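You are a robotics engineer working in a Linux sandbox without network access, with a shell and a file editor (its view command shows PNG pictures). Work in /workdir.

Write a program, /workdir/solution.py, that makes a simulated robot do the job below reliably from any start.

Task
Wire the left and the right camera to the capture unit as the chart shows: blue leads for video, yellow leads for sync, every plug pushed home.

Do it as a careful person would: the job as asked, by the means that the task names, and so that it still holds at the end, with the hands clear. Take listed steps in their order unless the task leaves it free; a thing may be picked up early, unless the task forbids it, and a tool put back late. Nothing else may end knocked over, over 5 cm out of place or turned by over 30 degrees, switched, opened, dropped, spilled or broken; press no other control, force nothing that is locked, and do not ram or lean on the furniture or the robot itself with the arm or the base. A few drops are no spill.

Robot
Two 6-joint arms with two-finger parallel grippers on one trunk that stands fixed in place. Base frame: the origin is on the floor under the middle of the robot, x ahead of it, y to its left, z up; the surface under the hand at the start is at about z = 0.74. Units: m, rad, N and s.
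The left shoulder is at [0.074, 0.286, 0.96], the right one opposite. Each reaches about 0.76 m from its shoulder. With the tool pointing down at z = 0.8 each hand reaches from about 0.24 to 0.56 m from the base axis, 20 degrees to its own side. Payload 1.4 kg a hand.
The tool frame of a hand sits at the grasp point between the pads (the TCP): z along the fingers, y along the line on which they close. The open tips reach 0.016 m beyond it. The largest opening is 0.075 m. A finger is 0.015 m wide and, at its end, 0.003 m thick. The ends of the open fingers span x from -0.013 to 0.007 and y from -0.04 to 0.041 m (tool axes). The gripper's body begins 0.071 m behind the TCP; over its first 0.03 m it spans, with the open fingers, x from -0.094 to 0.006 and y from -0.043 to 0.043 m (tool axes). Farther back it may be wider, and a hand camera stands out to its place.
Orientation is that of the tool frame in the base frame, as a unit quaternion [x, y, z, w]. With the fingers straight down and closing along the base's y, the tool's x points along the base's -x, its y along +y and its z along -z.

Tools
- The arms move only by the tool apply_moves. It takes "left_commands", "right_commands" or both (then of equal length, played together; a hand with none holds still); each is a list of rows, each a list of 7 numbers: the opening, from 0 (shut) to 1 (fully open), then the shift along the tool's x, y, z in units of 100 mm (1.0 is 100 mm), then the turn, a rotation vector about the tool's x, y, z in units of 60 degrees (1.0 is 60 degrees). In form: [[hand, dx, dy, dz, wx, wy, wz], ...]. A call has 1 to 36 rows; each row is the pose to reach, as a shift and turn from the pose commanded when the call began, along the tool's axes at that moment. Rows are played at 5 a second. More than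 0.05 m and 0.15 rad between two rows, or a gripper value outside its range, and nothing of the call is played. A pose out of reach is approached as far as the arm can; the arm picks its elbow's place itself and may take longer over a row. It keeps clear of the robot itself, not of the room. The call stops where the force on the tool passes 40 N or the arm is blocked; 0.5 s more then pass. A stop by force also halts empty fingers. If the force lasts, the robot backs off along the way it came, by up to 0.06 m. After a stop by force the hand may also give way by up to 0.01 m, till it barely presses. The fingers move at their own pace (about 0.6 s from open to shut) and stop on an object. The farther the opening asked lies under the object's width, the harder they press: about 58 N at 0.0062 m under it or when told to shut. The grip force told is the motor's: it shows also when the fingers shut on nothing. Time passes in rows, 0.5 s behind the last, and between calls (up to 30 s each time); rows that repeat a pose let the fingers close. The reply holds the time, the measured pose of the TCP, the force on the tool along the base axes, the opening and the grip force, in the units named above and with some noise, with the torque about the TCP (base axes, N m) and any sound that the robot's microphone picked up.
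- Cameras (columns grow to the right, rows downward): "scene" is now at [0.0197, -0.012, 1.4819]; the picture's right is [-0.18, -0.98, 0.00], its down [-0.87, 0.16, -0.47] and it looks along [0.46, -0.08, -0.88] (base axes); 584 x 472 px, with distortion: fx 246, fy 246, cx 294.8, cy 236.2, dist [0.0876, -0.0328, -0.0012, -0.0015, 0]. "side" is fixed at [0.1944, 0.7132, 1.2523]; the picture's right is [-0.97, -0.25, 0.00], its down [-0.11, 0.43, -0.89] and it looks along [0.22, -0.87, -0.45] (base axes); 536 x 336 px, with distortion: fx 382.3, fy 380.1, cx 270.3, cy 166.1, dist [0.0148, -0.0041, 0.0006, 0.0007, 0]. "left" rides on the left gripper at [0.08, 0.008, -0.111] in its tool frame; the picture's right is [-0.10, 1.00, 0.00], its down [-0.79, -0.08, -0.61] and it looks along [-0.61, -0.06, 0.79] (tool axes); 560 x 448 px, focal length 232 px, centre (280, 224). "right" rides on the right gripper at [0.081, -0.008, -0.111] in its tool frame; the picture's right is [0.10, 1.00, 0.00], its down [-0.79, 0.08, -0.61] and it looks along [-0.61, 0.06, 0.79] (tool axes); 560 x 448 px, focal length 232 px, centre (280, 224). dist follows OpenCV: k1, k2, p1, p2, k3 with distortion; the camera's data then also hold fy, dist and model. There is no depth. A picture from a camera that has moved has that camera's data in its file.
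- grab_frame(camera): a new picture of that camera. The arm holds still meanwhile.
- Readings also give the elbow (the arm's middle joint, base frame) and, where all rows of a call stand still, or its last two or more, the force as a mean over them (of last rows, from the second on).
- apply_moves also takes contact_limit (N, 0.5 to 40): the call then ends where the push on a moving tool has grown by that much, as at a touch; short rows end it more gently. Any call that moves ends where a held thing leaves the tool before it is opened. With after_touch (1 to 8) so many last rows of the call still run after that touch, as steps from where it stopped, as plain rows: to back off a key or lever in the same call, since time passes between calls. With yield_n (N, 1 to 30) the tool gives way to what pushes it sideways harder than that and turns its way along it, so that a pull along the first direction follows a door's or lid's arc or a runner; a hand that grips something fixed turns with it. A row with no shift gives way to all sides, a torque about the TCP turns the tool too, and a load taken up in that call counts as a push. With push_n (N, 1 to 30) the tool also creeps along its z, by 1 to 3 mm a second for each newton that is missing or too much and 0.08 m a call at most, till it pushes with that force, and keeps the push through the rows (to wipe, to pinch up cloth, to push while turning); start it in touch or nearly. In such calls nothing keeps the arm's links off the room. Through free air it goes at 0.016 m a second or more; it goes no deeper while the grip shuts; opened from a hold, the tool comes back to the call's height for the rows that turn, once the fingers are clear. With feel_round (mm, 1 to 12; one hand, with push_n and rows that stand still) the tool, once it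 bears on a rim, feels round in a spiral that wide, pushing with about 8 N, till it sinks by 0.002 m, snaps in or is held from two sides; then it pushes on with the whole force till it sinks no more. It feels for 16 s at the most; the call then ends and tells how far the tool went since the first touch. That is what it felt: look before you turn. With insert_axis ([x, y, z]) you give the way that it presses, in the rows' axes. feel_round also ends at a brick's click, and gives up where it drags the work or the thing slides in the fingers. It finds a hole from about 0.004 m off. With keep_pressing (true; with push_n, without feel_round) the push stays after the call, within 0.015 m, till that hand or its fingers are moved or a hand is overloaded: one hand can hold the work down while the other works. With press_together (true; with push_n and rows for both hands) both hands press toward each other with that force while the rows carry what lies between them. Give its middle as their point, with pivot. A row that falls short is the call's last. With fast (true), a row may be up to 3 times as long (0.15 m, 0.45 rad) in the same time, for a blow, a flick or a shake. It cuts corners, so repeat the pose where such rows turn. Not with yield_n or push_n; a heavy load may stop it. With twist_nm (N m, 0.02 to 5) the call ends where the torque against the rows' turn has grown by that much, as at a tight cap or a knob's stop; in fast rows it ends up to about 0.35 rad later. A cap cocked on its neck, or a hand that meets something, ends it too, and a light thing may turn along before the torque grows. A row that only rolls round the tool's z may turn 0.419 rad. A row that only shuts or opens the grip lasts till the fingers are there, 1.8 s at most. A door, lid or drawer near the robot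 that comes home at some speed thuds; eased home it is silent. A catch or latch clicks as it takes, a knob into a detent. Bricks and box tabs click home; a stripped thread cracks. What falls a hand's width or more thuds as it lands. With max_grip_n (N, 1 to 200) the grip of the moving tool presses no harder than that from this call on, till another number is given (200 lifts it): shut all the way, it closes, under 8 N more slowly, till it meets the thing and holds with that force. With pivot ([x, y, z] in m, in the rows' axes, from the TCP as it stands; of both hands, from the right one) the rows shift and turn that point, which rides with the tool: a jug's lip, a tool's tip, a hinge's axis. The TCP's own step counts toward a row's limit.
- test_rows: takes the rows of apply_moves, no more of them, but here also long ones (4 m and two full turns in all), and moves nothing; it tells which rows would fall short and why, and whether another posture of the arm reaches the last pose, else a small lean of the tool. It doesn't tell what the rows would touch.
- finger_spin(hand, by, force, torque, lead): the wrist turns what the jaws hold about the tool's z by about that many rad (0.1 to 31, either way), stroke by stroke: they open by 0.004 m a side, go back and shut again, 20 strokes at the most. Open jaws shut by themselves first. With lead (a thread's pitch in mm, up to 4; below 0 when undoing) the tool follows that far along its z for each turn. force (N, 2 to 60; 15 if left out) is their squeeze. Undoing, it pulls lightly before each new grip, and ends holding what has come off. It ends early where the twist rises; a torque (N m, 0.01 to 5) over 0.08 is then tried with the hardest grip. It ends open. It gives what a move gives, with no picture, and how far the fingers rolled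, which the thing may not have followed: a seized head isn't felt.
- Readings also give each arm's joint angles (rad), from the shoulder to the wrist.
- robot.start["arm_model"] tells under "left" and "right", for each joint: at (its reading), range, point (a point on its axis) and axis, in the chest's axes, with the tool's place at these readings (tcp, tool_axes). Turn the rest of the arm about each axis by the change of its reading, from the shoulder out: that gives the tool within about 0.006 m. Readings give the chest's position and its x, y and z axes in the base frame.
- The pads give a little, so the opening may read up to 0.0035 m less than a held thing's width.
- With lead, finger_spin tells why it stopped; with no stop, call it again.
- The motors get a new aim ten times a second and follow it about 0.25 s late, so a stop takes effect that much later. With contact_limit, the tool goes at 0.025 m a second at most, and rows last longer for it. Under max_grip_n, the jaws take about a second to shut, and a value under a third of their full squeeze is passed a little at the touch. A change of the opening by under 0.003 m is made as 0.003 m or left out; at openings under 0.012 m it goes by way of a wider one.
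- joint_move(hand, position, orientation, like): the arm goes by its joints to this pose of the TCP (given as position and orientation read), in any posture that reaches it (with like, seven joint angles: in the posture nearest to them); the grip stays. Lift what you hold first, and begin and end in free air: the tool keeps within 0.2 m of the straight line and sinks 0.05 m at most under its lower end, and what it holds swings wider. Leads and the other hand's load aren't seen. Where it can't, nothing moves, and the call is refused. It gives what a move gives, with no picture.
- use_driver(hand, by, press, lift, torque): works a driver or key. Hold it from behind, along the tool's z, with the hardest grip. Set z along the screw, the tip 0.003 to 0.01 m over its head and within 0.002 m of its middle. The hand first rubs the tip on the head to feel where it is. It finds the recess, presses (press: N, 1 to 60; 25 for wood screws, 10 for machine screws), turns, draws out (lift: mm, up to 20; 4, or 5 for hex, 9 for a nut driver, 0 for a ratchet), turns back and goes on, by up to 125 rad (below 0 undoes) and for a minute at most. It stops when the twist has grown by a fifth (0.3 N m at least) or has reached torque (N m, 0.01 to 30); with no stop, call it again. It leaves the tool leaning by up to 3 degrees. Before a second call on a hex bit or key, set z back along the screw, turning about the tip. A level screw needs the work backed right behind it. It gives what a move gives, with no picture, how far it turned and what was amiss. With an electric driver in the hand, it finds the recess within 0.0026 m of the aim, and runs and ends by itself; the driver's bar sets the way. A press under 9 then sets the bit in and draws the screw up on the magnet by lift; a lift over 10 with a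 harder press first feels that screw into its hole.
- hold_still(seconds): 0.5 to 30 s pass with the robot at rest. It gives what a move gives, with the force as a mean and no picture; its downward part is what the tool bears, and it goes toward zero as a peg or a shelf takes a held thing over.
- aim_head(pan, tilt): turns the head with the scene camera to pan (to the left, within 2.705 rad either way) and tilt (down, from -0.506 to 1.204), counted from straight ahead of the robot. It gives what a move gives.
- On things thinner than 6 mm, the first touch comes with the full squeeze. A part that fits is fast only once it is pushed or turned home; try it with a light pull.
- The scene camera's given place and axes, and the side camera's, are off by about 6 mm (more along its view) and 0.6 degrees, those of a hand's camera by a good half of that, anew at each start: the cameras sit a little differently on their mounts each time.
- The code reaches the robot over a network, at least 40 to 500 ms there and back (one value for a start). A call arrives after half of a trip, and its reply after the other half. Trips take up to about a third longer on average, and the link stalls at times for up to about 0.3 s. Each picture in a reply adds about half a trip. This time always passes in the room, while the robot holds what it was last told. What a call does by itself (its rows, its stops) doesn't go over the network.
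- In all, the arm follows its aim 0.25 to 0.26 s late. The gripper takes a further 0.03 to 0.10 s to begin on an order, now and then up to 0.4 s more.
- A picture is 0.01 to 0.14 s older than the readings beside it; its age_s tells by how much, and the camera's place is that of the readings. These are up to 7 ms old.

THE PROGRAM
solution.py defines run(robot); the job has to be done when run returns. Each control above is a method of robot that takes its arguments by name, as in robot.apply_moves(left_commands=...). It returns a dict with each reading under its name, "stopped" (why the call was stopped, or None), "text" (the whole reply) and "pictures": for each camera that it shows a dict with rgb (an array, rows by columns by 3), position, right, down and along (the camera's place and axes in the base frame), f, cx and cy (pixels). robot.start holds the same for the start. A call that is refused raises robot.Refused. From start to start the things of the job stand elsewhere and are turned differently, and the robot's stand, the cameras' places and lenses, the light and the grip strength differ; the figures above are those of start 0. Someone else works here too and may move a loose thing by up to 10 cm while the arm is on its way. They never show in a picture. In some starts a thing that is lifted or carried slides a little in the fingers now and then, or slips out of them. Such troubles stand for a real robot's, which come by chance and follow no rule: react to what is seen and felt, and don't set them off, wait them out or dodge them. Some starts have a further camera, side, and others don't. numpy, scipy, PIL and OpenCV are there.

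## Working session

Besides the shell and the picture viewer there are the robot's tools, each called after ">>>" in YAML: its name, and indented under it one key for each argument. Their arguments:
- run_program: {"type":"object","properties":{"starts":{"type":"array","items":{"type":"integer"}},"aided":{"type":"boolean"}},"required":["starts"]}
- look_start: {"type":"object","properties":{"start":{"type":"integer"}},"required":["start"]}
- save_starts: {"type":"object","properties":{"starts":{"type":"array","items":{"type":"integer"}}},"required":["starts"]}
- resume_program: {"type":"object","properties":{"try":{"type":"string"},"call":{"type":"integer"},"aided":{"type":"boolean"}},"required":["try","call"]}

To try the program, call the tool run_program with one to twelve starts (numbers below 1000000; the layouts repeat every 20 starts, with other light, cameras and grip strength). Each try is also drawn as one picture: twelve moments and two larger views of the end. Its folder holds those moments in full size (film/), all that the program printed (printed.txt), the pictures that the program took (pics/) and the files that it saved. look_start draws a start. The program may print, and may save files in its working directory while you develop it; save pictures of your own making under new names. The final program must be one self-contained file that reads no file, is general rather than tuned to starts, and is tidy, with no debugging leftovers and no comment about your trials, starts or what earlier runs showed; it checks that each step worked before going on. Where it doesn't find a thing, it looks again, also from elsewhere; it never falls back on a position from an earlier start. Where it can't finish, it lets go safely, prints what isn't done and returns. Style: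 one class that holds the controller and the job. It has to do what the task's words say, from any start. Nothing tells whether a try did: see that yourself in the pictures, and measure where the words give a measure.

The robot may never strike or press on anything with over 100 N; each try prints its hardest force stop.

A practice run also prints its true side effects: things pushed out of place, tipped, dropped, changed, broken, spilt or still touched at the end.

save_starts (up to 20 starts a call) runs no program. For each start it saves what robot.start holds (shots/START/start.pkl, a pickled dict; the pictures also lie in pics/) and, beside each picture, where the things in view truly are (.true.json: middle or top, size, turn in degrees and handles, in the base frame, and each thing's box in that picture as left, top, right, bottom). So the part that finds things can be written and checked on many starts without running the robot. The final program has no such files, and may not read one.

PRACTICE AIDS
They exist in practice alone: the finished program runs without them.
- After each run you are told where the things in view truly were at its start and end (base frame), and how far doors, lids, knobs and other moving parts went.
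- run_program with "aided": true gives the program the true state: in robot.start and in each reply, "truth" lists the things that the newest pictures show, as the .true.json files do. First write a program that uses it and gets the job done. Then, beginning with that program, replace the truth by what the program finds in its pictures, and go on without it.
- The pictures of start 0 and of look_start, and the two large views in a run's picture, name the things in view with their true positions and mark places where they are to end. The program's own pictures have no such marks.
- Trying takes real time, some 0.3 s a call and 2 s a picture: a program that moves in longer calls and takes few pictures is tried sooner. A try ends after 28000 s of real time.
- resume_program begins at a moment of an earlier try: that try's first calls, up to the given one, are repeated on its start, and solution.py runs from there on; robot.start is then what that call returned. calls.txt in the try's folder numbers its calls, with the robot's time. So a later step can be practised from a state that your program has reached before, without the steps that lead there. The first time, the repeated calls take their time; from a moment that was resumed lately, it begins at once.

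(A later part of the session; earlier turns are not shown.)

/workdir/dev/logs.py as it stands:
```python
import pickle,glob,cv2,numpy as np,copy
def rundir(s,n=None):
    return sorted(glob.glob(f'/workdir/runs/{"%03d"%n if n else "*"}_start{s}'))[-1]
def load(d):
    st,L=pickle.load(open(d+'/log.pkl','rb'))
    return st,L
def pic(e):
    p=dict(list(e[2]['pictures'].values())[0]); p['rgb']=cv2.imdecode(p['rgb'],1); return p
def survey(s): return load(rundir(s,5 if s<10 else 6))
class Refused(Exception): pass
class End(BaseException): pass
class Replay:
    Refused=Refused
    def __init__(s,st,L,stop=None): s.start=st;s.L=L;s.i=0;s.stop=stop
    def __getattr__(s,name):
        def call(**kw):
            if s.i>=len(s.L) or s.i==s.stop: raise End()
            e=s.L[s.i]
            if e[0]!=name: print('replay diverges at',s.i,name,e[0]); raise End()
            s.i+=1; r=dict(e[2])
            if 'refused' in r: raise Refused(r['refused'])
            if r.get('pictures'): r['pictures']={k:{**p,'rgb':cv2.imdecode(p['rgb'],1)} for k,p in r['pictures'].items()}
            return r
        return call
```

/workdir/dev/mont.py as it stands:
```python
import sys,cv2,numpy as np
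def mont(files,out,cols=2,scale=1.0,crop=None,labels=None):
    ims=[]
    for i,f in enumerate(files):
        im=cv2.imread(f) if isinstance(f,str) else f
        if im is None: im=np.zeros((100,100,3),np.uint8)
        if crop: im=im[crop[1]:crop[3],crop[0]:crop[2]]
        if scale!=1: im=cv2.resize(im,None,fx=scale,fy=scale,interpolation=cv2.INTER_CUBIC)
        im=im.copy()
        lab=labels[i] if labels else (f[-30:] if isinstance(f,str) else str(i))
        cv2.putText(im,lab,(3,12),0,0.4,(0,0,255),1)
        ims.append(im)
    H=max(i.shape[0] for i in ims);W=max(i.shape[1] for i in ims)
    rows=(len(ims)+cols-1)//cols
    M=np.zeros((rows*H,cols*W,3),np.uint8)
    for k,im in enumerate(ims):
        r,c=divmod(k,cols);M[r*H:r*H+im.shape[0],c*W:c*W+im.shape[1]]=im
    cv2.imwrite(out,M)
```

>>> run_program:
  starts: [20,21,22,23,24,25,26,27,28,29,30,31]
  aided: true

```text
start 20: the program ran to its end; ended at 820 s after 357 calls; force stops 0; side effects: none; picture: runs/026_start20/film.png
truly, at the start (base frame, m): video lead middle [0.243, -0.04, 0.743]; video plug middle [0.263, 0.208, 0.747], turned -5.0 degrees; video plug middle [0.222, -0.288, 0.747], turned 175.0 degrees; sync lead middle [0.395, -0.036, 0.743]; sync plug middle [0.367, 0.223, 0.747], turned 4.0 degrees; sync plug middle [0.423, -0.295, 0.747], turned -175.0 degrees; video lead middle [0.325, -0.03, 0.743]; video plug middle [0.333, 0.219, 0.747], turned -2.0 degrees; video plug middle [0.316, -0.278, 0.747], turned 178.0 degrees; sync lead middle [0.401, -0.11, 0.746]; sync plug middle [0.411, 0.151, 0.747], turned 177.0 degrees; sync plug middle [0.401, -0.371, 0.747], turned 1.0 degrees
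truly, at the end (base frame, m): video lead middle [0.357, -0.201, 0.771]; video plug middle [0.472, -0.084, 0.795], turned -90.0 degrees; video plug middle [0.472, -0.332, 0.8], turned -92.0 degrees; sync lead middle [0.353, -0.01, 0.765]; sync plug middle [0.473, 0.112, 0.8], turned -90.0 degrees; sync plug middle [0.473, -0.136, 0.795], turned -90.0 degrees; video lead middle [0.367, 0.024, 0.769]; video plug middle [0.472, 0.148, 0.8], turned -90.0 degrees; video plug middle [0.472, -0.032, 0.795], turned -90.0 degrees; sync lead middle [0.389, -0.207, 0.781]; sync plug middle [0.473, -0.188, 0.795], turned 89.0 degrees; sync plug middle [0.473, -0.368, 0.8], turned 88.0 degrees
Setback: the fingers did not close on the plug as they should
Setback: the right arm was stopped
seated 8 surveys 12

start 21: the program ran to its end; ended at 824 s after 319 calls; force stops 0; side effects: none; picture: runs/026_start21/film.png
truly, at the start (base frame, m): video lead middle [0.241, 0.099, 0.743]; video plug middle [0.233, 0.348, 0.747], turned 2.0 degrees; video plug middle [0.249, -0.149, 0.747], turned -178.0 degrees; sync lead middle [0.298, 0.073, 0.743]; sync plug middle [0.294, 0.334, 0.747], turned 1.0 degrees; sync plug middle [0.302, -0.188, 0.747], turned -179.0 degrees; video lead middle [0.444, 0.109, 0.743]; video plug middle [0.435, 0.357, 0.747], turned 3.0 degrees; video plug middle [0.45, -0.139, 0.747], turned -178.0 degrees; sync lead middle [0.392, 0.003, 0.743]; sync plug middle [0.394, 0.263, 0.747], turned 8.0 degrees; sync plug middle [0.361, -0.256, 0.747], turned 173.0 degrees
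truly, at the end (base frame, m): video lead middle [0.357, -0.054, 0.768]; video plug middle [0.473, 0.066, 0.795], turned -90.0 degrees; video plug middle [0.472, -0.182, 0.8], turned -90.0 degrees; sync lead middle [0.351, 0.143, 0.767]; sync plug middle [0.473, 0.262, 0.8], turned -90.0 degrees; sync plug middle [0.473, 0.014, 0.795], turned -89.0 degrees; video lead middle [0.379, 0.155, 0.774]; video plug middle [0.472, 0.297, 0.8], turned -88.0 degrees; video plug middle [0.473, 0.118, 0.795], turned -90.0 degrees; sync lead middle [0.375, -0.076, 0.767]; sync plug middle [0.473, -0.038, 0.795], turned -90.0 degrees; sync plug middle [0.473, -0.218, 0.8], turned -91.0 degrees
seated 8 surveys 11

start 22: the program ran to its end; ended at 2392 s after 999 calls; force stops 2, the hardest at 42 N; side effects: sw lead0 a on the floor; picture: runs/026_start22/film.png
truly, at the start (base frame, m): video lead middle [0.232, 0.037, 0.743]; video plug middle [0.234, 0.285, 0.747], turned -1.0 degrees; video plug middle [0.229, -0.212, 0.747], turned 179.0 degrees; sync lead middle [0.427, 0.209, 0.748]; sync plug middle [0.422, 0.469, 0.747], turned 6.0 degrees; sync plug middle [0.405, -0.052, 0.747], turned 178.0 degrees; video lead middle [0.342, 0.139, 0.743]; video plug middle [0.342, 0.387, 0.747], turned -3.0 degrees; video plug middle [0.344, -0.109, 0.747], turned -180.0 degrees; sync lead middle [0.443, 0.042, 0.743]; sync plug middle [0.35, 0.281, 0.747], turned 32.0 degrees; sync plug middle [0.499, -0.21, 0.747], turned -163.0 degrees
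truly, at the end (base frame, m): video lead middle [0.173, -0.27, 0.027]; video plug middle [0.188, -0.03, 0.053], turned -14.0 degrees; sync lead middle [0.354, 0.169, 0.77]; sync plug middle [0.473, 0.312, 0.8], turned -93.0 degrees; sync plug middle [0.473, 0.064, 0.795], turned 90.0 degrees; video lead middle [0.32, 0.131, 0.744]; video plug middle [0.3, 0.378, 0.747], turned 7.0 degrees; video plug middle [0.381, -0.105, 0.747], turned -151.0 degrees; sync lead middle [0.362, -0.053, 0.765]; sync plug middle [0.473, 0.012, 0.795], turned -91.0 degrees; sync plug middle [0.473, -0.168, 0.8], turned -90.0 degrees
Setback: the plug has slid in the fingers
Setback: the left arm was stopped
Not done: the left video socket of the camera is not wired as the chart shows
Not done: the left video socket of the unit is not wired as the chart shows
Not done: the right video socket of the camera is not wired as the chart shows
Not done: the right video socket of the unit is not wired as the chart shows
seated 4 surveys 40

start 23: the program ran to its end; ended at 895 s after 364 calls; force stops 0; side effects: none; picture: runs/026_start23/film.png
truly, at the start (base frame, m): video lead middle [0.224, -0.095, 0.743]; video plug middle [0.229, 0.154, 0.747], turned -1.0 degrees; video plug middle [0.22, -0.343, 0.747], turned 179.0 degrees; sync lead middle [0.296, -0.171, 0.743]; sync plug middle [0.318, 0.088, 0.747], turned 6.0 degrees; sync plug middle [0.233, -0.423, 0.747], turned 165.0 degrees; video lead middle [0.388, -0.021, 0.744]; video plug middle [0.432, 0.223, 0.747], turned -5.0 degrees; video plug middle [0.33, -0.262, 0.747], turned 169.0 degrees; sync lead middle [0.4, -0.007, 0.744]; sync plug middle [0.383, 0.254, 0.747], turned -174.0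 degrees; sync plug middle [0.413, -0.267, 0.747], turned 3.0 degrees
truly, at the end (base frame, m): video lead middle [0.355, -0.204, 0.774]; video plug middle [0.473, -0.084, 0.795], turned -90.0 degrees; video plug middle [0.472, -0.332, 0.8], turned -90.0 degrees; sync lead middle [0.344, -0.274, 0.768]; sync plug middle [0.473, -0.188, 0.795], turned -90.0 degrees; sync plug middle [0.473, -0.368, 0.8], turned -90.0 degrees; video lead middle [0.352, 0.059, 0.767]; video plug middle [0.472, 0.148, 0.8], turned -91.0 degrees; video plug middle [0.472, -0.032, 0.795], turned -90.0 degrees; sync lead middle [0.349, -0.011, 0.771]; sync plug middle [0.473, 0.112, 0.8], turned 90.0 degrees; sync plug middle [0.473, -0.136, 0.795], turned 90.0 degrees
seated 8 surveys 13

start 24: the program ran to its end; ended at 1213 s after 583 calls; force stops 0; side effects: none; picture: runs/026_start24/film.png
truly, at the start (base frame, m): video lead middle [0.284, -0.131, 0.744]; video plug middle [0.247, 0.112, 0.747], turned 4.0 degrees; video plug middle [0.329, -0.374, 0.747], turned -170.0 degrees; sync lead middle [0.283, -0.14, 0.743]; sync plug middle [0.308, 0.12, 0.747], turned -1.0 degrees; sync plug middle [0.252, -0.4, 0.747], turned 174.0 degrees; video lead middle [0.339, 0.116, 0.743]; video plug middle [0.331, 0.364, 0.747], turned 2.0 degrees; video plug middle [0.353, -0.133, 0.747], turned -174.0 degrees; sync lead middle [0.367, -0.002, 0.743]; sync plug middle [0.406, 0.256, 0.747], turned -9.0 degrees; sync plug middle [0.327, -0.26, 0.747], turned 171.0 degrees
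truly, at the end (base frame, m): video lead middle [0.358, -0.103, 0.768]; video plug middle [0.473, 0.016, 0.795], turned -90.0 degrees; video plug middle [0.472, -0.232, 0.8], turned -90.0 degrees; sync lead middle [0.343, -0.174, 0.769]; sync plug middle [0.473, -0.088, 0.795], turned -90.0 degrees; sync plug middle [0.473, -0.268, 0.8], turned -90.0 degrees; video lead middle [0.353, 0.14, 0.77]; video plug middle [0.472, 0.248, 0.8], turned -90.0 degrees; video plug middle [0.473, 0.068, 0.795], turned -90.0 degrees; sync lead middle [0.353, 0.099, 0.766]; sync plug middle [0.473, 0.212, 0.8], turned -90.0 degrees; sync plug middle [0.473, -0.036, 0.795], turned -90.0 degrees
Setback: the plug does not go into the left video socket of the camera
Setback: the plug does not go into the left video socket of the camera
seated 8 surveys 12

start 25: the program ran to its end; ended at 659 s after 274 calls; force stops 0; side effects: none; picture: runs/026_start25/film.png
truly, at the start (base frame, m): video lead middle [0.294, 0.138, 0.743]; video plug middle [0.304, 0.386, 0.747], turned -2.0 degrees; video plug middle [0.285, -0.111, 0.747], turned 178.0 degrees; sync lead middle [0.453, 0.162, 0.744]; sync plug middle [0.388, 0.414, 0.747], turned 12.0 degrees; sync plug middle [0.51, -0.092, 0.747], turned -169.0 degrees; video lead middle [0.418, 0.029, 0.744]; video plug middle [0.479, 0.266, 0.748], turned -25.0 degrees; video plug middle [0.409, -0.219, 0.747], turned -178.0 degrees; sync lead middle [0.494, 0.194, 0.743]; sync plug middle [0.511, 0.447, 0.747], turned 13.0 degrees; sync plug middle [0.44, -0.057, 0.747], turned 175.0 degrees
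truly, at the end (base frame, m): video lead middle [0.4, 0.266, 0.768]; video plug middle [0.523, 0.348, 0.8], turned -90.0 degrees; video plug middle [0.523, 0.168, 0.795], turned -90.0 degrees; sync lead middle [0.434, -0.009, 0.776]; sync plug middle [0.523, 0.012, 0.795], turned 90.0 degrees; sync plug middle [0.523, -0.168, 0.8], turned 88.0 degrees; video lead middle [0.411, -0.005, 0.764]; video plug middle [0.522, 0.116, 0.795], turned -90.0 degrees; video plug middle [0.522, -0.132, 0.8], turned -90.0 degrees; sync lead middle [0.43, 0.141, 0.774]; sync plug middle [0.523, 0.311, 0.8], turned -89.0 degrees; sync plug middle [0.523, 0.063, 0.795], turned -89.0 degrees
seated 8 surveys 9

start 26: the program ran to its end; ended at 711 s after 308 calls; force stops 0; side effects: none; picture: runs/026_start26/film.png
truly, at the start (base frame, m): video lead middle [0.395, 0.055, 0.743]; video plug middle [0.343, 0.296, 0.747], turned 8.0 degrees; video plug middle [0.426, -0.187, 0.749], turned 178.0 degrees; sync lead middle [0.288, -0.043, 0.743]; sync plug middle [0.311, 0.217, 0.747], turned -5.0 degrees; sync plug middle [0.265, -0.303, 0.747], turned 175.0 degrees; video lead middle [0.404, -0.102, 0.744]; video plug middle [0.456, 0.141, 0.747], turned -12.0 degrees; video plug middle [0.354, -0.345, 0.747], turned 169.0 degrees; sync lead middle [0.436, -0.04, 0.745]; sync plug middle [0.408, 0.217, 0.747], turned 5.0 degrees; sync plug middle [0.429, -0.298, 0.747], turned 173.0 degrees
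truly, at the end (base frame, m): video lead middle [0.362, 0.077, 0.769]; video plug middle [0.473, 0.198, 0.8], turned -90.0 degrees; video plug middle [0.472, 0.018, 0.795], turned -90.0 degrees; sync lead middle [0.343, -0.223, 0.768]; sync plug middle [0.473, -0.138, 0.795], turned -90.0 degrees; sync plug middle [0.473, -0.318, 0.8], turned -90.0 degrees; video lead middle [0.364, -0.136, 0.771]; video plug middle [0.472, -0.034, 0.795], turned -91.0 degrees; video plug middle [0.472, -0.282, 0.8], turned -91.0 degrees; sync lead middle [0.357, 0.068, 0.77]; sync plug middle [0.473, 0.162, 0.8], turned -90.0 degrees; sync plug middle [0.473, -0.086, 0.795], turned -91.0 degrees
seated 8 surveys 10

start 27: the program ran to its end; ended at 712 s after 299 calls; force stops 0; side effects: none; picture: runs/026_start27/film.png
truly, at the start (base frame, m): video lead middle [0.334, -0.065, 0.744]; video plug middle [0.271, 0.173, 0.747], turned 6.0 degrees; video plug middle [0.384, -0.303, 0.747], turned -179.0 degrees; sync lead middle [0.346, -0.039, 0.743]; sync plug middle [0.349, 0.22, 0.747], turned 4.0 degrees; sync plug middle [0.315, -0.295, 0.747], turned 177.0 degrees; video lead middle [0.396, 0.031, 0.743]; video plug middle [0.392, 0.28, 0.747], turned 1.0 degrees; video plug middle [0.398, -0.217, 0.747], turned -179.0 degrees; sync lead middle [0.497, -0.059, 0.743]; sync plug middle [0.503, 0.202, 0.747], turned -1.0 degrees; sync plug middle [0.491, -0.32, 0.747], turned 179.0 degrees
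truly, at the end (base frame, m): video lead middle [0.407, -0.053, 0.768]; video plug middle [0.522, 0.066, 0.795], turned -90.0 degrees; video plug middle [0.522, -0.182, 0.8], turned -90.0 degrees; sync lead middle [0.4, 0.143, 0.769]; sync plug middle [0.523, 0.262, 0.8], turned -90.0 degrees; sync plug middle [0.523, 0.014, 0.795], turned -90.0 degrees; video lead middle [0.416, 0.176, 0.766]; video plug middle [0.522, 0.298, 0.8], turned -90.0 degrees; video plug middle [0.522, 0.118, 0.795], turned -89.0 degrees; sync lead middle [0.441, -0.056, 0.777]; sync plug middle [0.523, -0.038, 0.795], turned -91.0 degrees; sync plug middle [0.523, -0.218, 0.8], turned -91.0 degrees
seated 8 surveys 10

start 28: the program ran to its end; ended at 801 s after 323 calls; force stops 0; side effects: none; picture: runs/026_start28/film.png
truly, at the start (base frame, m): video lead middle [0.29, 0.163, 0.743]; video plug middle [0.304, 0.411, 0.747], turned -3.0 degrees; video plug middle [0.276, -0.085, 0.747], turned 177.0 degrees; sync lead middle [0.333, 0.014, 0.743]; sync plug middle [0.351, 0.274, 0.747], turned -4.0 degrees; sync plug middle [0.313, -0.247, 0.747], turned 176.0 degrees; video lead middle [0.386, -0.068, 0.743]; video plug middle [0.376, 0.18, 0.747], turned 2.0 degrees; video plug middle [0.394, -0.317, 0.747], turned -178.0 degrees; sync lead middle [0.488, 0.053, 0.743]; sync plug middle [0.492, 0.314, 0.747], turned -1.0 degrees; sync plug middle [0.483, -0.207, 0.747], turned 179.0 degrees
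truly, at the end (base frame, m): video lead middle [0.399, 0.214, 0.769]; video plug middle [0.522, 0.298, 0.8], turned -90.0 degrees; video plug middle [0.522, 0.118, 0.795], turned -90.0 degrees; sync lead middle [0.401, 0.145, 0.768]; sync plug middle [0.523, 0.262, 0.8], turned -90.0 degrees; sync plug middle [0.523, 0.014, 0.795], turned -90.0 degrees; video lead middle [0.408, -0.057, 0.771]; video plug middle [0.523, 0.066, 0.795], turned -90.0 degrees; video plug middle [0.522, -0.182, 0.8], turned -90.0 degrees; sync lead middle [0.395, -0.129, 0.767]; sync plug middle [0.523, -0.038, 0.795], turned -90.0 degrees; sync plug middle [0.523, -0.218, 0.8], turned -90.0 degrees
seated 8 surveys 11

start 29: the program ran to its end; ended at 859 s after 327 calls; force stops 0; side effects: none; picture: runs/026_start29/film.png
truly, at the start (base frame, m): video lead middle [0.303, 0.078, 0.746]; video plug middle [0.332, 0.323, 0.747], turned -5.0 degrees; video plug middle [0.258, -0.165, 0.747], turned 164.0 degrees; sync lead middle [0.32, -0.063, 0.744]; sync plug middle [0.288, 0.195, 0.747], turned 12.0 degrees; sync plug middle [0.345, -0.322, 0.747], turned -173.0 degrees; video lead middle [0.395, -0.147, 0.744]; video plug middle [0.327, 0.092, 0.747], turned 16.0 degrees; video plug middle [0.458, -0.387, 0.747], turned -165.0 degrees; sync lead middle [0.399, -0.046, 0.743]; sync plug middle [0.416, 0.214, 0.747], turned -4.0 degrees; sync plug middle [0.381, -0.305, 0.747], turned 180.0 degrees
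truly, at the end (base frame, m): video lead middle [0.351, 0.159, 0.769]; video plug middle [0.473, 0.248, 0.8], turned -90.0 degrees; video plug middle [0.473, 0.068, 0.795], turned -90.0 degrees; sync lead middle [0.352, 0.083, 0.768]; sync plug middle [0.473, 0.212, 0.8], turned -90.0 degrees; sync plug middle [0.473, -0.036, 0.795], turned -90.0 degrees; video lead middle [0.361, -0.106, 0.766]; video plug middle [0.472, 0.016, 0.795], turned -90.0 degrees; video plug middle [0.472, -0.233, 0.8], turned -90.0 degrees; sync lead middle [0.359, -0.142, 0.769]; sync plug middle [0.473, -0.088, 0.795], turned -90.0 degrees; sync plug middle [0.473, -0.268, 0.8], turned -90.0 degrees
seated 8 surveys 12

start 30: the program ran to its end; ended at 867 s after 351 calls; force stops 0; side effects: none; picture: runs/026_start30/film.png
truly, at the start (base frame, m): video lead middle [0.398, 0.004, 0.743]; video plug middle [0.423, 0.251, 0.747], turned -6.0 degrees; video plug middle [0.373, -0.243, 0.747], turned 174.0 degrees; sync lead middle [0.333, 0.076, 0.743]; sync plug middle [0.356, 0.336, 0.747], turned -5.0 degrees; sync plug middle [0.309, -0.184, 0.747], turned 175.0 degrees; video lead middle [0.486, -0.047, 0.743]; video plug middle [0.51, 0.201, 0.747], turned -6.0 degrees; video plug middle [0.46, -0.294, 0.747], turned 174.0 degrees; sync lead middle [0.466, 0.05, 0.743]; sync plug middle [0.518, 0.306, 0.747], turned -11.0 degrees; sync plug middle [0.414, -0.205, 0.747], turned 169.0 degrees
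truly, at the end (base frame, m): video lead middle [0.408, 0.294, 0.795]; video plug middle [0.523, 0.348, 0.8], turned -90.0 degrees; video plug middle [0.522, 0.169, 0.795], turned -93.0 degrees; sync lead middle [0.401, 0.19, 0.768]; sync plug middle [0.523, 0.312, 0.8], turned -90.0 degrees; sync plug middle [0.523, 0.064, 0.795], turned -90.0 degrees; video lead middle [0.41, -0.007, 0.766]; video plug middle [0.522, 0.116, 0.795], turned -90.0 degrees; video plug middle [0.522, -0.132, 0.8], turned -90.0 degrees; sync lead middle [0.395, -0.078, 0.767]; sync plug middle [0.523, 0.012, 0.795], turned -90.0 degrees; sync plug middle [0.523, -0.168, 0.8], turned -90.0 degrees
seated 8 surveys 13

start 31: the program ran to its end; ended at 1222 s after 467 calls; force stops 0; side effects: none; picture: runs/026_start31/film.png
truly, at the start (base frame, m): video lead middle [0.233, -0.178, 0.743]; video plug middle [0.223, 0.07, 0.747], turned 2.0 degrees; video plug middle [0.244, -0.426, 0.747], turned -178.0 degrees; sync lead middle [0.393, -0.031, 0.743]; sync plug middle [0.418, 0.228, 0.747], turned 1.0 degrees; sync plug middle [0.369, -0.292, 0.747], turned 175.0 degrees; video lead middle [0.426, -0.183, 0.743]; video plug middle [0.477, 0.059, 0.747], turned -8.0 degrees; video plug middle [0.362, -0.421, 0.747], turned 169.0 degrees; sync lead middle [0.391, -0.036, 0.745]; sync plug middle [0.357, 0.222, 0.747], turned 3.0 degrees; sync plug middle [0.438, -0.293, 0.748], turned -171.0 degrees; wiring chart middle [0.736, -0.154, 0.873], turned -94.0 degrees
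truly, at the end (base frame, m): video lead middle [0.349, 0.066, 0.768]; video plug middle [0.472, 0.148, 0.8], turned -90.0 degrees; video plug middle [0.472, -0.032, 0.795], turned -90.0 degrees; sync lead middle [0.353, -0.021, 0.767]; sync plug middle [0.473, 0.112, 0.8], turned -90.0 degrees; sync plug middle [0.473, -0.136, 0.795], turned -90.0 degrees; video lead middle [0.358, -0.211, 0.767]; video plug middle [0.472, -0.084, 0.795], turned -90.0 degrees; video plug middle [0.472, -0.332, 0.8], turned -90.0 degrees; sync lead middle [0.359, -0.246, 0.769]; sync plug middle [0.473, -0.188, 0.795], turned -90.0 degrees; sync plug middle [0.473, -0.368, 0.8], turned -90.0 degrees
Setback: the fingers do not land beside the plug
Setback: a sync plug is no longer where it was seen
seated 8 surveys 17
```

```bash
cd /workdir && grep -E "SURVEY|PLUG IN|SHIFT|SETBACK|UNPLUG" runs/026_start22/trace.txt | head -40 | cut -c1-200; cat dev/maps.py; cat dev/pics.py; cat dev/tr.py
```

```text
26 SURVEY 0 0 c8 byinf pp | 0 c12 byinf pp | 1 c32 by13 pp | 1 c15 by13 pp []
26 PLUG IN 0.21 ('camera', 'left', 1) left (0, 35, 0) 0.0284 [426.5 479.9 747. ] 96.0
56 SURVEY 1 0 c8 byinf pp | 0 c16 byinf pp | 1 c33 by42 pp | 1 c22 by42 pS [-0.5]
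56 PLUG IN -0.64 ('unit', 'left', 1) left (0, 35, 0) 0.0284 [ 431.5 -109.9  747. ] -84.0
85 SURVEY 2 0 c8 byinf pp | 0 c20 byinf pp | 1 c40 by39 pH | 1 c13 by39 SS [-0.4 -0. ]
85 PLUG IN 1.07 ('camera', 'left', 0) left (0, 35, 0) 0.0312 [349.5 395.9 747. ] 84.0
160 SETBACK the plug has slid in the fingers
173 SURVEY 3 0 c27 by59 pH | 0 c28 by59 pH | 1 c31 by48 pp | 1 c14 by48 SS [-0.4 -0.2]
173 SHIFT 1.24 ('camera', 'right', 1) right 0 (165, 35, -10) 0.026 [ 519.  -228.1  747. ] -60.0 [ -89.4  -49.6    0.    -0.    -0.  -261.8]
197 SURVEY 4 0 c34 by4 pH | 0 c13 by4 pp | 1 c17 by65 pp | 1 c15 by65 SS [-0.6 -0.3]
197 PLUG IN 0.55 ('camera', 'right', 1) right (0, 35, 0) 0.0284 [ 416. -274.  747.] -90.0
231 SURVEY 5 0 c34 by70 pH | 0 c27 by70 pH | 1 c29 by30 pS | 1 c14 by30 SS [-0.5  0.  -0.5]
231 PLUG IN -0.7 ('unit', 'right', 1) left (0, 35, 0) 0.0284 [374.9 249.7 747. ] 78.0
259 SURVEY 6 0 c27 by50 pH | 0 c28 by50 pH | 1 c20 by28 SS | 1 c15 by28 SS [-0.6 -0.  -0.2 -0.2]
259 SHIFT 3.1 ('camera', 'left', 0) left 0 (0, 35, 0) 0.0232 [351.7 396.8 747. ] 66.0 [-54.8  24.4   0.    0.   -0.    0. ]
281 SURVEY 7 0 c25 by57 pH | 0 c25 by57 pH | 1 c22 by28 SS | 1 c14 by28 SS [-0.5 -0.3 -0.2 -0.2]
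281 SHIFT 3.33 ('camera', 'left', 0) left 0 (0, 35, 0) 0.0232 [290.3 423.3 747. ] 72.0 [ 57.1 -18.5   0.   -0.   -0.   -0. ]
303 SURVEY 8 0 c25 by57 pH | 0 c26 by57 pH | 1 c22 by29 SS | 1 c14 by29 SS [-0.5 -0.2 -0.3 -0.4]
303 SHIFT 3.43 ('camera', 'right', 0) right 0 (0, 10, 0) 0.0232 [304.3 -99.3 747. ] -72.0 [82.3  5.7  0.   0.   0.   0. ]
325 SURVEY 9 0 c34 by45 pH | 0 c34 by45 pH | 1 c25 by29 SS | 1 c15 by29 SS [-0.6  0.1 -0.6 -0.3]
325 SHIFT 3.27 ('camera', 'right', 0) right 0 (0, 35, 0) 0.0232 [389.7 -92.8 747. ] -66.0 [44.7 -2.   0.   0.   0.   0. ]
351 SURVEY 10 0 c42 by3 pH | 0 c20 by3 pp | 1 c22 by31 SS | 1 c15 by31 SS [-0.5 -0.  -0.5 -0.3]
351 SHIFT 3.01 ('camera', 'left', 0) left 0 (0, 35, 0) 0.0232 [334.9 387.7 747. ] 78.0 [12.5 58.7  0.   0.  -0.   0. ]
373 SURVEY 11 0 c34 by48 pH | 0 c32 by48 pH | 1 c23 by30 SS | 1 c14 by30 SS [-0.5 -0.2 -0.3 -0.3]
373 SHIFT 3.09 ('camera', 'left', 0) left 0 (0, 35, 0) 0.0232 [344.9 445.7 747. ] 78.0 [-58.7  12.5   0.    0.   -0.    0. ]
395 SURVEY 12 0 c32 by49 pH | 0 c32 by49 pH | 1 c25 by28 SS | 1 c14 by28 SS [-0.5 -0.1 -0.3 -0.2]
395 SHIFT 3.44 ('camera', 'left', 0) left 0 (0, 35, 0) 0.0232 [279.5 457.9 747. ] 84.0 [59.7 -6.3  0.  -0.  -0.  -0. ]
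418 SURVEY 13 0 c40 by4 pH | 0 c19 by4 pp | 1 c23 by31 SS | 1 c15 by31 SS [-0.5 -0.2 -0.2 -0.3]
418 SHIFT 3.43 ('camera', 'right', 0) right 0 (0, 35, 0) 0.0232 [389.7 -66.8 747. ] -66.0 [ 24.4 -54.8   0.    0.    0.    0. ]
439 SURVEY 14 0 c33 by42 pH | 0 c33 by42 pH | 1 c23 by31 SS | 1 c15 by31 SS [-0.5 -0.3 -0.5 -0.3]
439 SHIFT 3.32 ('camera', 'right', 0) right 0 (0, 35, 0) 0.0232 [ 419.  -122.1  747. ] -60.0 [ -29.3 -109.3    0.     0.     0.     0. ]
460 SURVEY 15 0 c50 by61 pH | 0 c46 by61 pH | 1 c27 by21 SS | 1 c19 by21 SS [-0.4  0.  -0.4 -0.2]
460 SHIFT 3.29 ('camera', 'right', 0) right 0 (0, 35, 0) 0.0232 [ 409.7 -222.8  747. ] -66.0 [  6.1 -62.9   0.    0.    0.    0. ]
485 SURVEY 16 0 c46 by6 pH | 0 c26 by6 pp | 1 c24 by22 SS | 1 c17 by22 SS [-0.5 -0.1 -0.5 -0.2]
485 SHIFT 3.14 ('unit', 'right', 0) left 0 (0, 10, 0) 0.0232 [314. 216. 747.] 90.0 [ -20.7   40.1    0.    -0.     0.  -261.8]
507 SURVEY 17 0 c32 by82 pH | 0 c32 by82 pH | 1 c24 by22 SS | 1 c16 by22 SS [-0.4 -0.  -0.2 -0.3]
507 SHIFT 3.54 ('camera', 'right', 0) right 0 (0, 35, 0) 0.0232 [ 400.3 -247.3  747. ] -72.0 [-57.1 -18.5   0.    0.    0.    0. ]
528 SURVEY 18 0 c40 by68 pH | 0 c40 by68 pH | 1 c27 by23 SS | 1 c15 by23 SS [-0.5  0.1 -0.4 -0.3]
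528 SHIFT 3.75 ('camera', 'right', 0) right 0 (0, 35, 0) 0.0232 [ 338.9 -269.7  747. ] -78.0 [58.7 12.5  0.   0.  -0.  -0. ]
549 SURVEY 19 0 c32 by48 pH | 0 c32 by48 pH | 1 c24 by22 SS | 1 c16 by22 SS [-0.4 -0.1 -0.4 -0.2]
import sys,glob; sys.path.insert(0,'/workdir/dev')
from mont import mont
from logs import rundir
d=rundir(int(sys.argv[1]),int(sys.argv[2])); f=sorted(glob.glob(d+'/map*.png'))
a,b=(int(sys.argv[3]),int(sys.argv[4])) if len(sys.argv)>3 else (0,99)
mont(f[a:b],'/workdir/view/a.png',3,1.0,labels=[x[-9:-4] for x in f[a:b]])
import sys; sys.path.insert(0,'/workdir/dev')
from logs import *; from mont import mont
ims=[];labs=[]
for a in sys.argv[1:]:
    n,s,cs=a.split(':'); st,L=load(rundir(int(s),int(n)))
    for c in cs.split(','):
        i=int(c)-1
        while L[i][0]!='grab_frame': i-=1
        ims.append(pic(L[i])['rgb'][...,::-1]); labs.append(f'{n} s{s} c{i+1}')
        r=L[i][2]; p=np.array(r[L[i][1]['camera']+'_position']) if L[i][1]['camera']+'_position' in r else np.array(pic(L[i])['position'])
        T=[t for t in r.get('truth',[]) if 'plug' in t['name']]
        if T:
            t=min(T,key=lambda t:np.linalg.norm(p-t['centre'])); print(labs[-1],p,t['name'],t['centre'],t['yaw'],t['tilt'],t.get('foot_top_z'))
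mont(ims,'/workdir/view/a.png',3,1.0,labels=labs)
import sys; sys.path.insert(0,'/workdir/dev')
from logs import *
n,s,cs=sys.argv[1].split(':'); st,L=load(rundir(int(s),int(n)))
for c in cs.split(','):
    i=int(c)-1
    while L[i][0]!='grab_frame': i-=1
    r=L[i][2]; P=pic(L[i]); p=np.array(P['position'])+0.13*np.array(P['along'])
    T=sorted([t for t in r.get('truth',[]) if 'plug' in t['name']],key=lambda t:np.linalg.norm(p-t['centre']))
    print(c,[(t['name'][:5],t['centre'],t['yaw'],t['tilt'],t.get('foot_top_z')) for t in T[:int(sys.argv[2]) if len(sys.argv)>2 else 1]])
```

View /workdir/runs/026_start22/film.png

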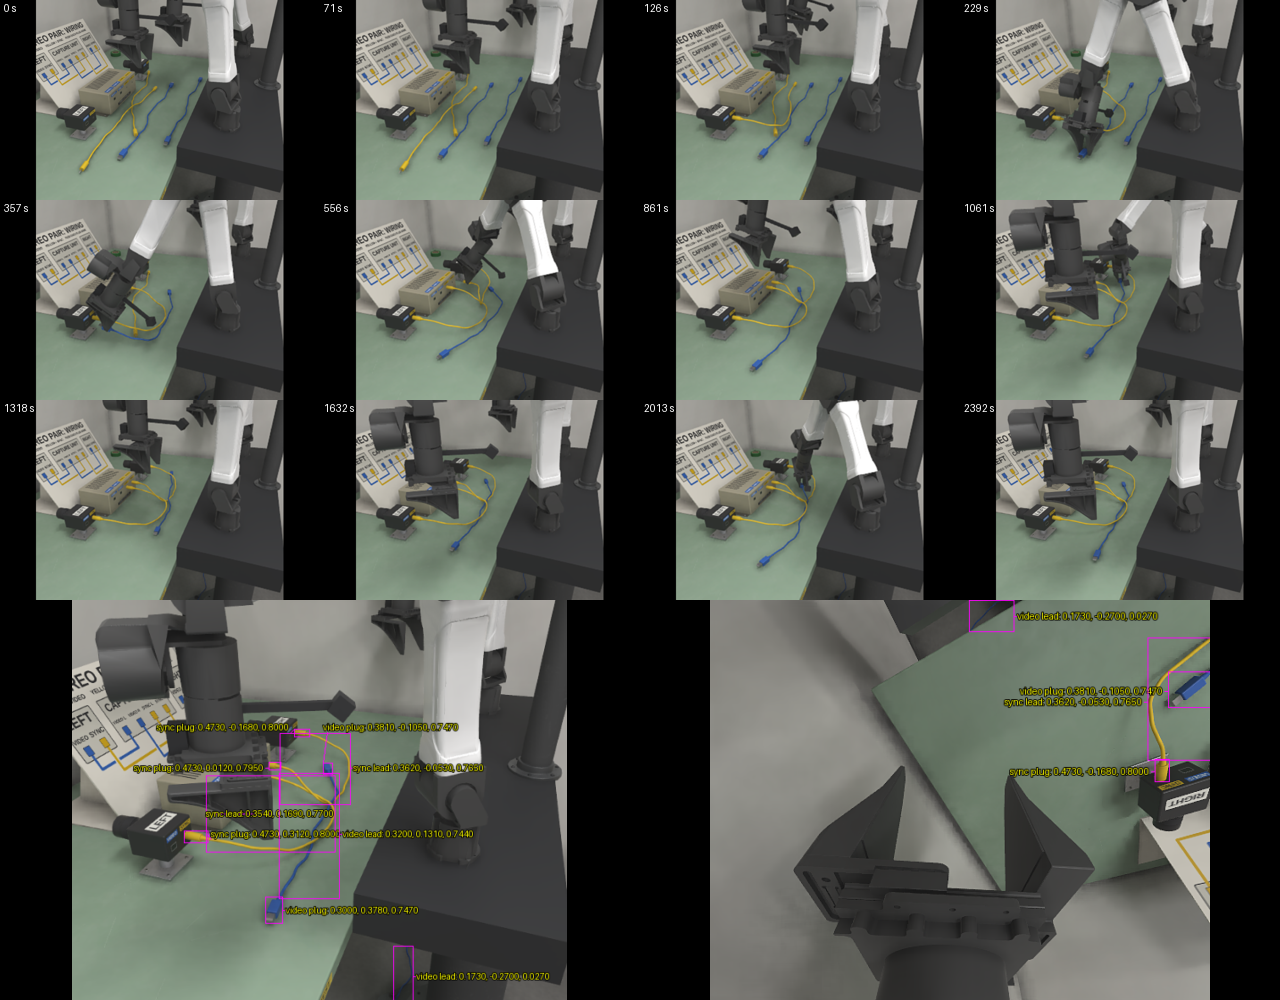

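```bash
cd /workdir && awk '$1>=85 && $1<=173' runs/026_start22/trace.txt | cut -c1-200; cd dev; python - <<'E'
from logs import *
st,L=load(rundir(22,26))
for i,(n,kw,r) in enumerate(L[:175]):
    if n=='grab_frame':
        T=[t for t in r.get('truth',[]) if 'video' in t['name']]
        print(i+1,round(r['time']),kw['camera'],[(t['name'][6:],t['centre']) for t in T])
E
python maps.py 22 26 0 6
```

```text
85 SURVEY 2 0 c8 byinf pp | 0 c20 byinf pp | 1 c40 by39 pH | 1 c13 by39 SS [-0.4 -0. ]
85 PLUG IN 1.07 ('camera', 'left', 0) left (0, 35, 0) 0.0312 [349.5 395.9 747. ] 84.0
90 hover 59 0.9365 [-0.8  0.4  0.3 20.2  8.3 27. ]
91 touch 0.003 [-3.3  0.8  2.1 11.6 10.4 -9.6] [-2.  -0.9 10.8]
93 down 45 0.9 [  1.7  -0.3  -1.1 -27.2 -26.8  -8.2] [1.9 3.2 2.1]
94 shut 0.015
96 held 46 0.7541 [  0.9  -0.8  -0.7   0.5  32.3 -26.5] [ -1.3  -0.8  -2.    0.6  24.9 -26.5] [7.]
97 feel 0.008 [2.2] [-7.5 -0.5  0.7]
98 face [1.6]
101 held 45 0.7258 [  0.1  -0.3   0.5   6.9  -7.7 -12. ] [ -2.8  -0.9  -0.9   7.2  17.  -38.7] [4.8]
102 stroke [0.  0.5] [ 0.7  0.6 -2.2 -2.3 14.8  1.4]
103 push 8 [ 0.7  0.6 -2.4 -2.4 24.8  3.3] False
106 held 46 0.7419 [ 0.  -0.2 -0.1  3.4  2.  -5.8] [ -2.8  -1.1  -1.   10.6  19.  -44.5] [4.9]
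107 stroke [0.  0.5] [ 0.6  0.3 -2.2 -2.4 10.3 -2.2]
108 push 8 [ 0.8  0.2 -2.4 -1.3 26.8  3.8] False
110 held 46 0.7667 [ 0.7  0.  -0.8  7.  16.1 -0.2] [ -2.   -1.1  -1.9  18.   34.9 -44.6] [6.4]
111 feel 0.008 [0.8] [-6.4  0.2  1.3]
112 face [0.6]
115 held 45 0.7258 [  0.   -0.1   0.7   4.4 -29.7  -4.6] [ -2.5  -1.1  -0.9  21.6   5.1 -49.5] [4.7]
116 stroke [0.  0.5] [ 0.8  0.3 -1.  -2.1 11.   1.8]
117 push 8 [ 1.1 -0.1 -2.  -0.8 23.2  4.9] False
120 held 48 0.7742 [ 0.  -0.  -0.1  5.8  4.5 -2.1] [ -2.5  -1.2  -1.   27.6   9.5 -51.6] [4.9]
121 stroke [0.  2.3] [ 1.2  0.2  0.5  0.5 11.3 -0.8]
122 push 8 [ 1.  -0.5 -2.3 -4.  22.5  5.1] False
125 held 50 0.8065 [ 0.  -0.1 -0.2 -0.4  9.2 -2.5] [ -2.5  -1.3  -1.3  27.3  18.7 -54. ] [5.3]
126 stroke [ 0.  -1.3] [ 1.2 -0.6 -2.8 -0.7 11.9 -3. ]
127 push 8 [ 1.3 -0.6 -2.7 -2.8 21.4  2.3] False
129 held 46 0.7419 [  0.5   0.    0.3  -3.9 -20.9  -0.4] [ -2.   -1.3  -1.   22.9  -2.  -54.6] [4.9]
130 feel 0.008 [1.2] [-5.4  0.9 -0.2]
131 face [0.8]
134 held 48 0.7869 [ 0.   0.  -0.5 -0.3 19.  -2.2] [ -2.7  -1.2  -1.2  23.1  17.  -56.6] [4.9]
135 stroke [0.  0.5] [ 2.8 -1.6  0.3 -2.3  3.7 -2.4]
136 push 8 [ 6.7 -1.6  0.1 -2.9  3.9 -2.9] False
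137 push 20 [ 8.2 -1.9 -0.2 -2.5 14.6 -3.8] False
140 push 24 [ 8.1 -2.4 -0.2 -2.7 16.  -4.8] False
143 push 29 [ 8.4 -2.2 -0.3  0.6 13.1 -4.1] False
146 push 29 [ 9.  -2.7  0.3  2.7  9.  -5.2] False
149 push 35 [ 9.1 -2.3  0.3  6.3  3.9 -3.9] False
152 push 35 [ 11.4  -2.4   1.   13.3 -11.5  -7.7] False
153 push -8 [ 10.3  -1.4   0.3   9.7 -30.5 -12.1] False
154 push -14 [ 10.1  -1.4   0.5  10.8 -30.9 -13.9] False
155 push -20 [ 10.   -1.7   0.4   9.7 -30.8 -14.7] False
156 push -26 [-13.4   2.1 -12.4  -1.   41.6   1.3] False
159 held 48 0.6761 [  0.    0.2  -5.4 -11.5 186.5  17.7] [  -1.5   -1.1    3.2    0.5 -246.1  -44.4] [0.]
160 SETBACK the plug has slid in the fingers
173 SURVEY 3 0 c27 by59 pH | 0 c28 by59 pH | 1 c31 by48 pp | 1 c14 by48 SS [-0.4 -0.2]
173 SHIFT 1.24 ('camera', 'right', 1) right 0 (165, 35, -10) 0.026 [ 519.  -228.1  747. ] -60.0 [ -89.4  -49.6    0.    -0.    -0.  -261.8]Traceback (most recent call last):
  File "<stdin>", line 6, in <module>
KeyError: 'time'
```

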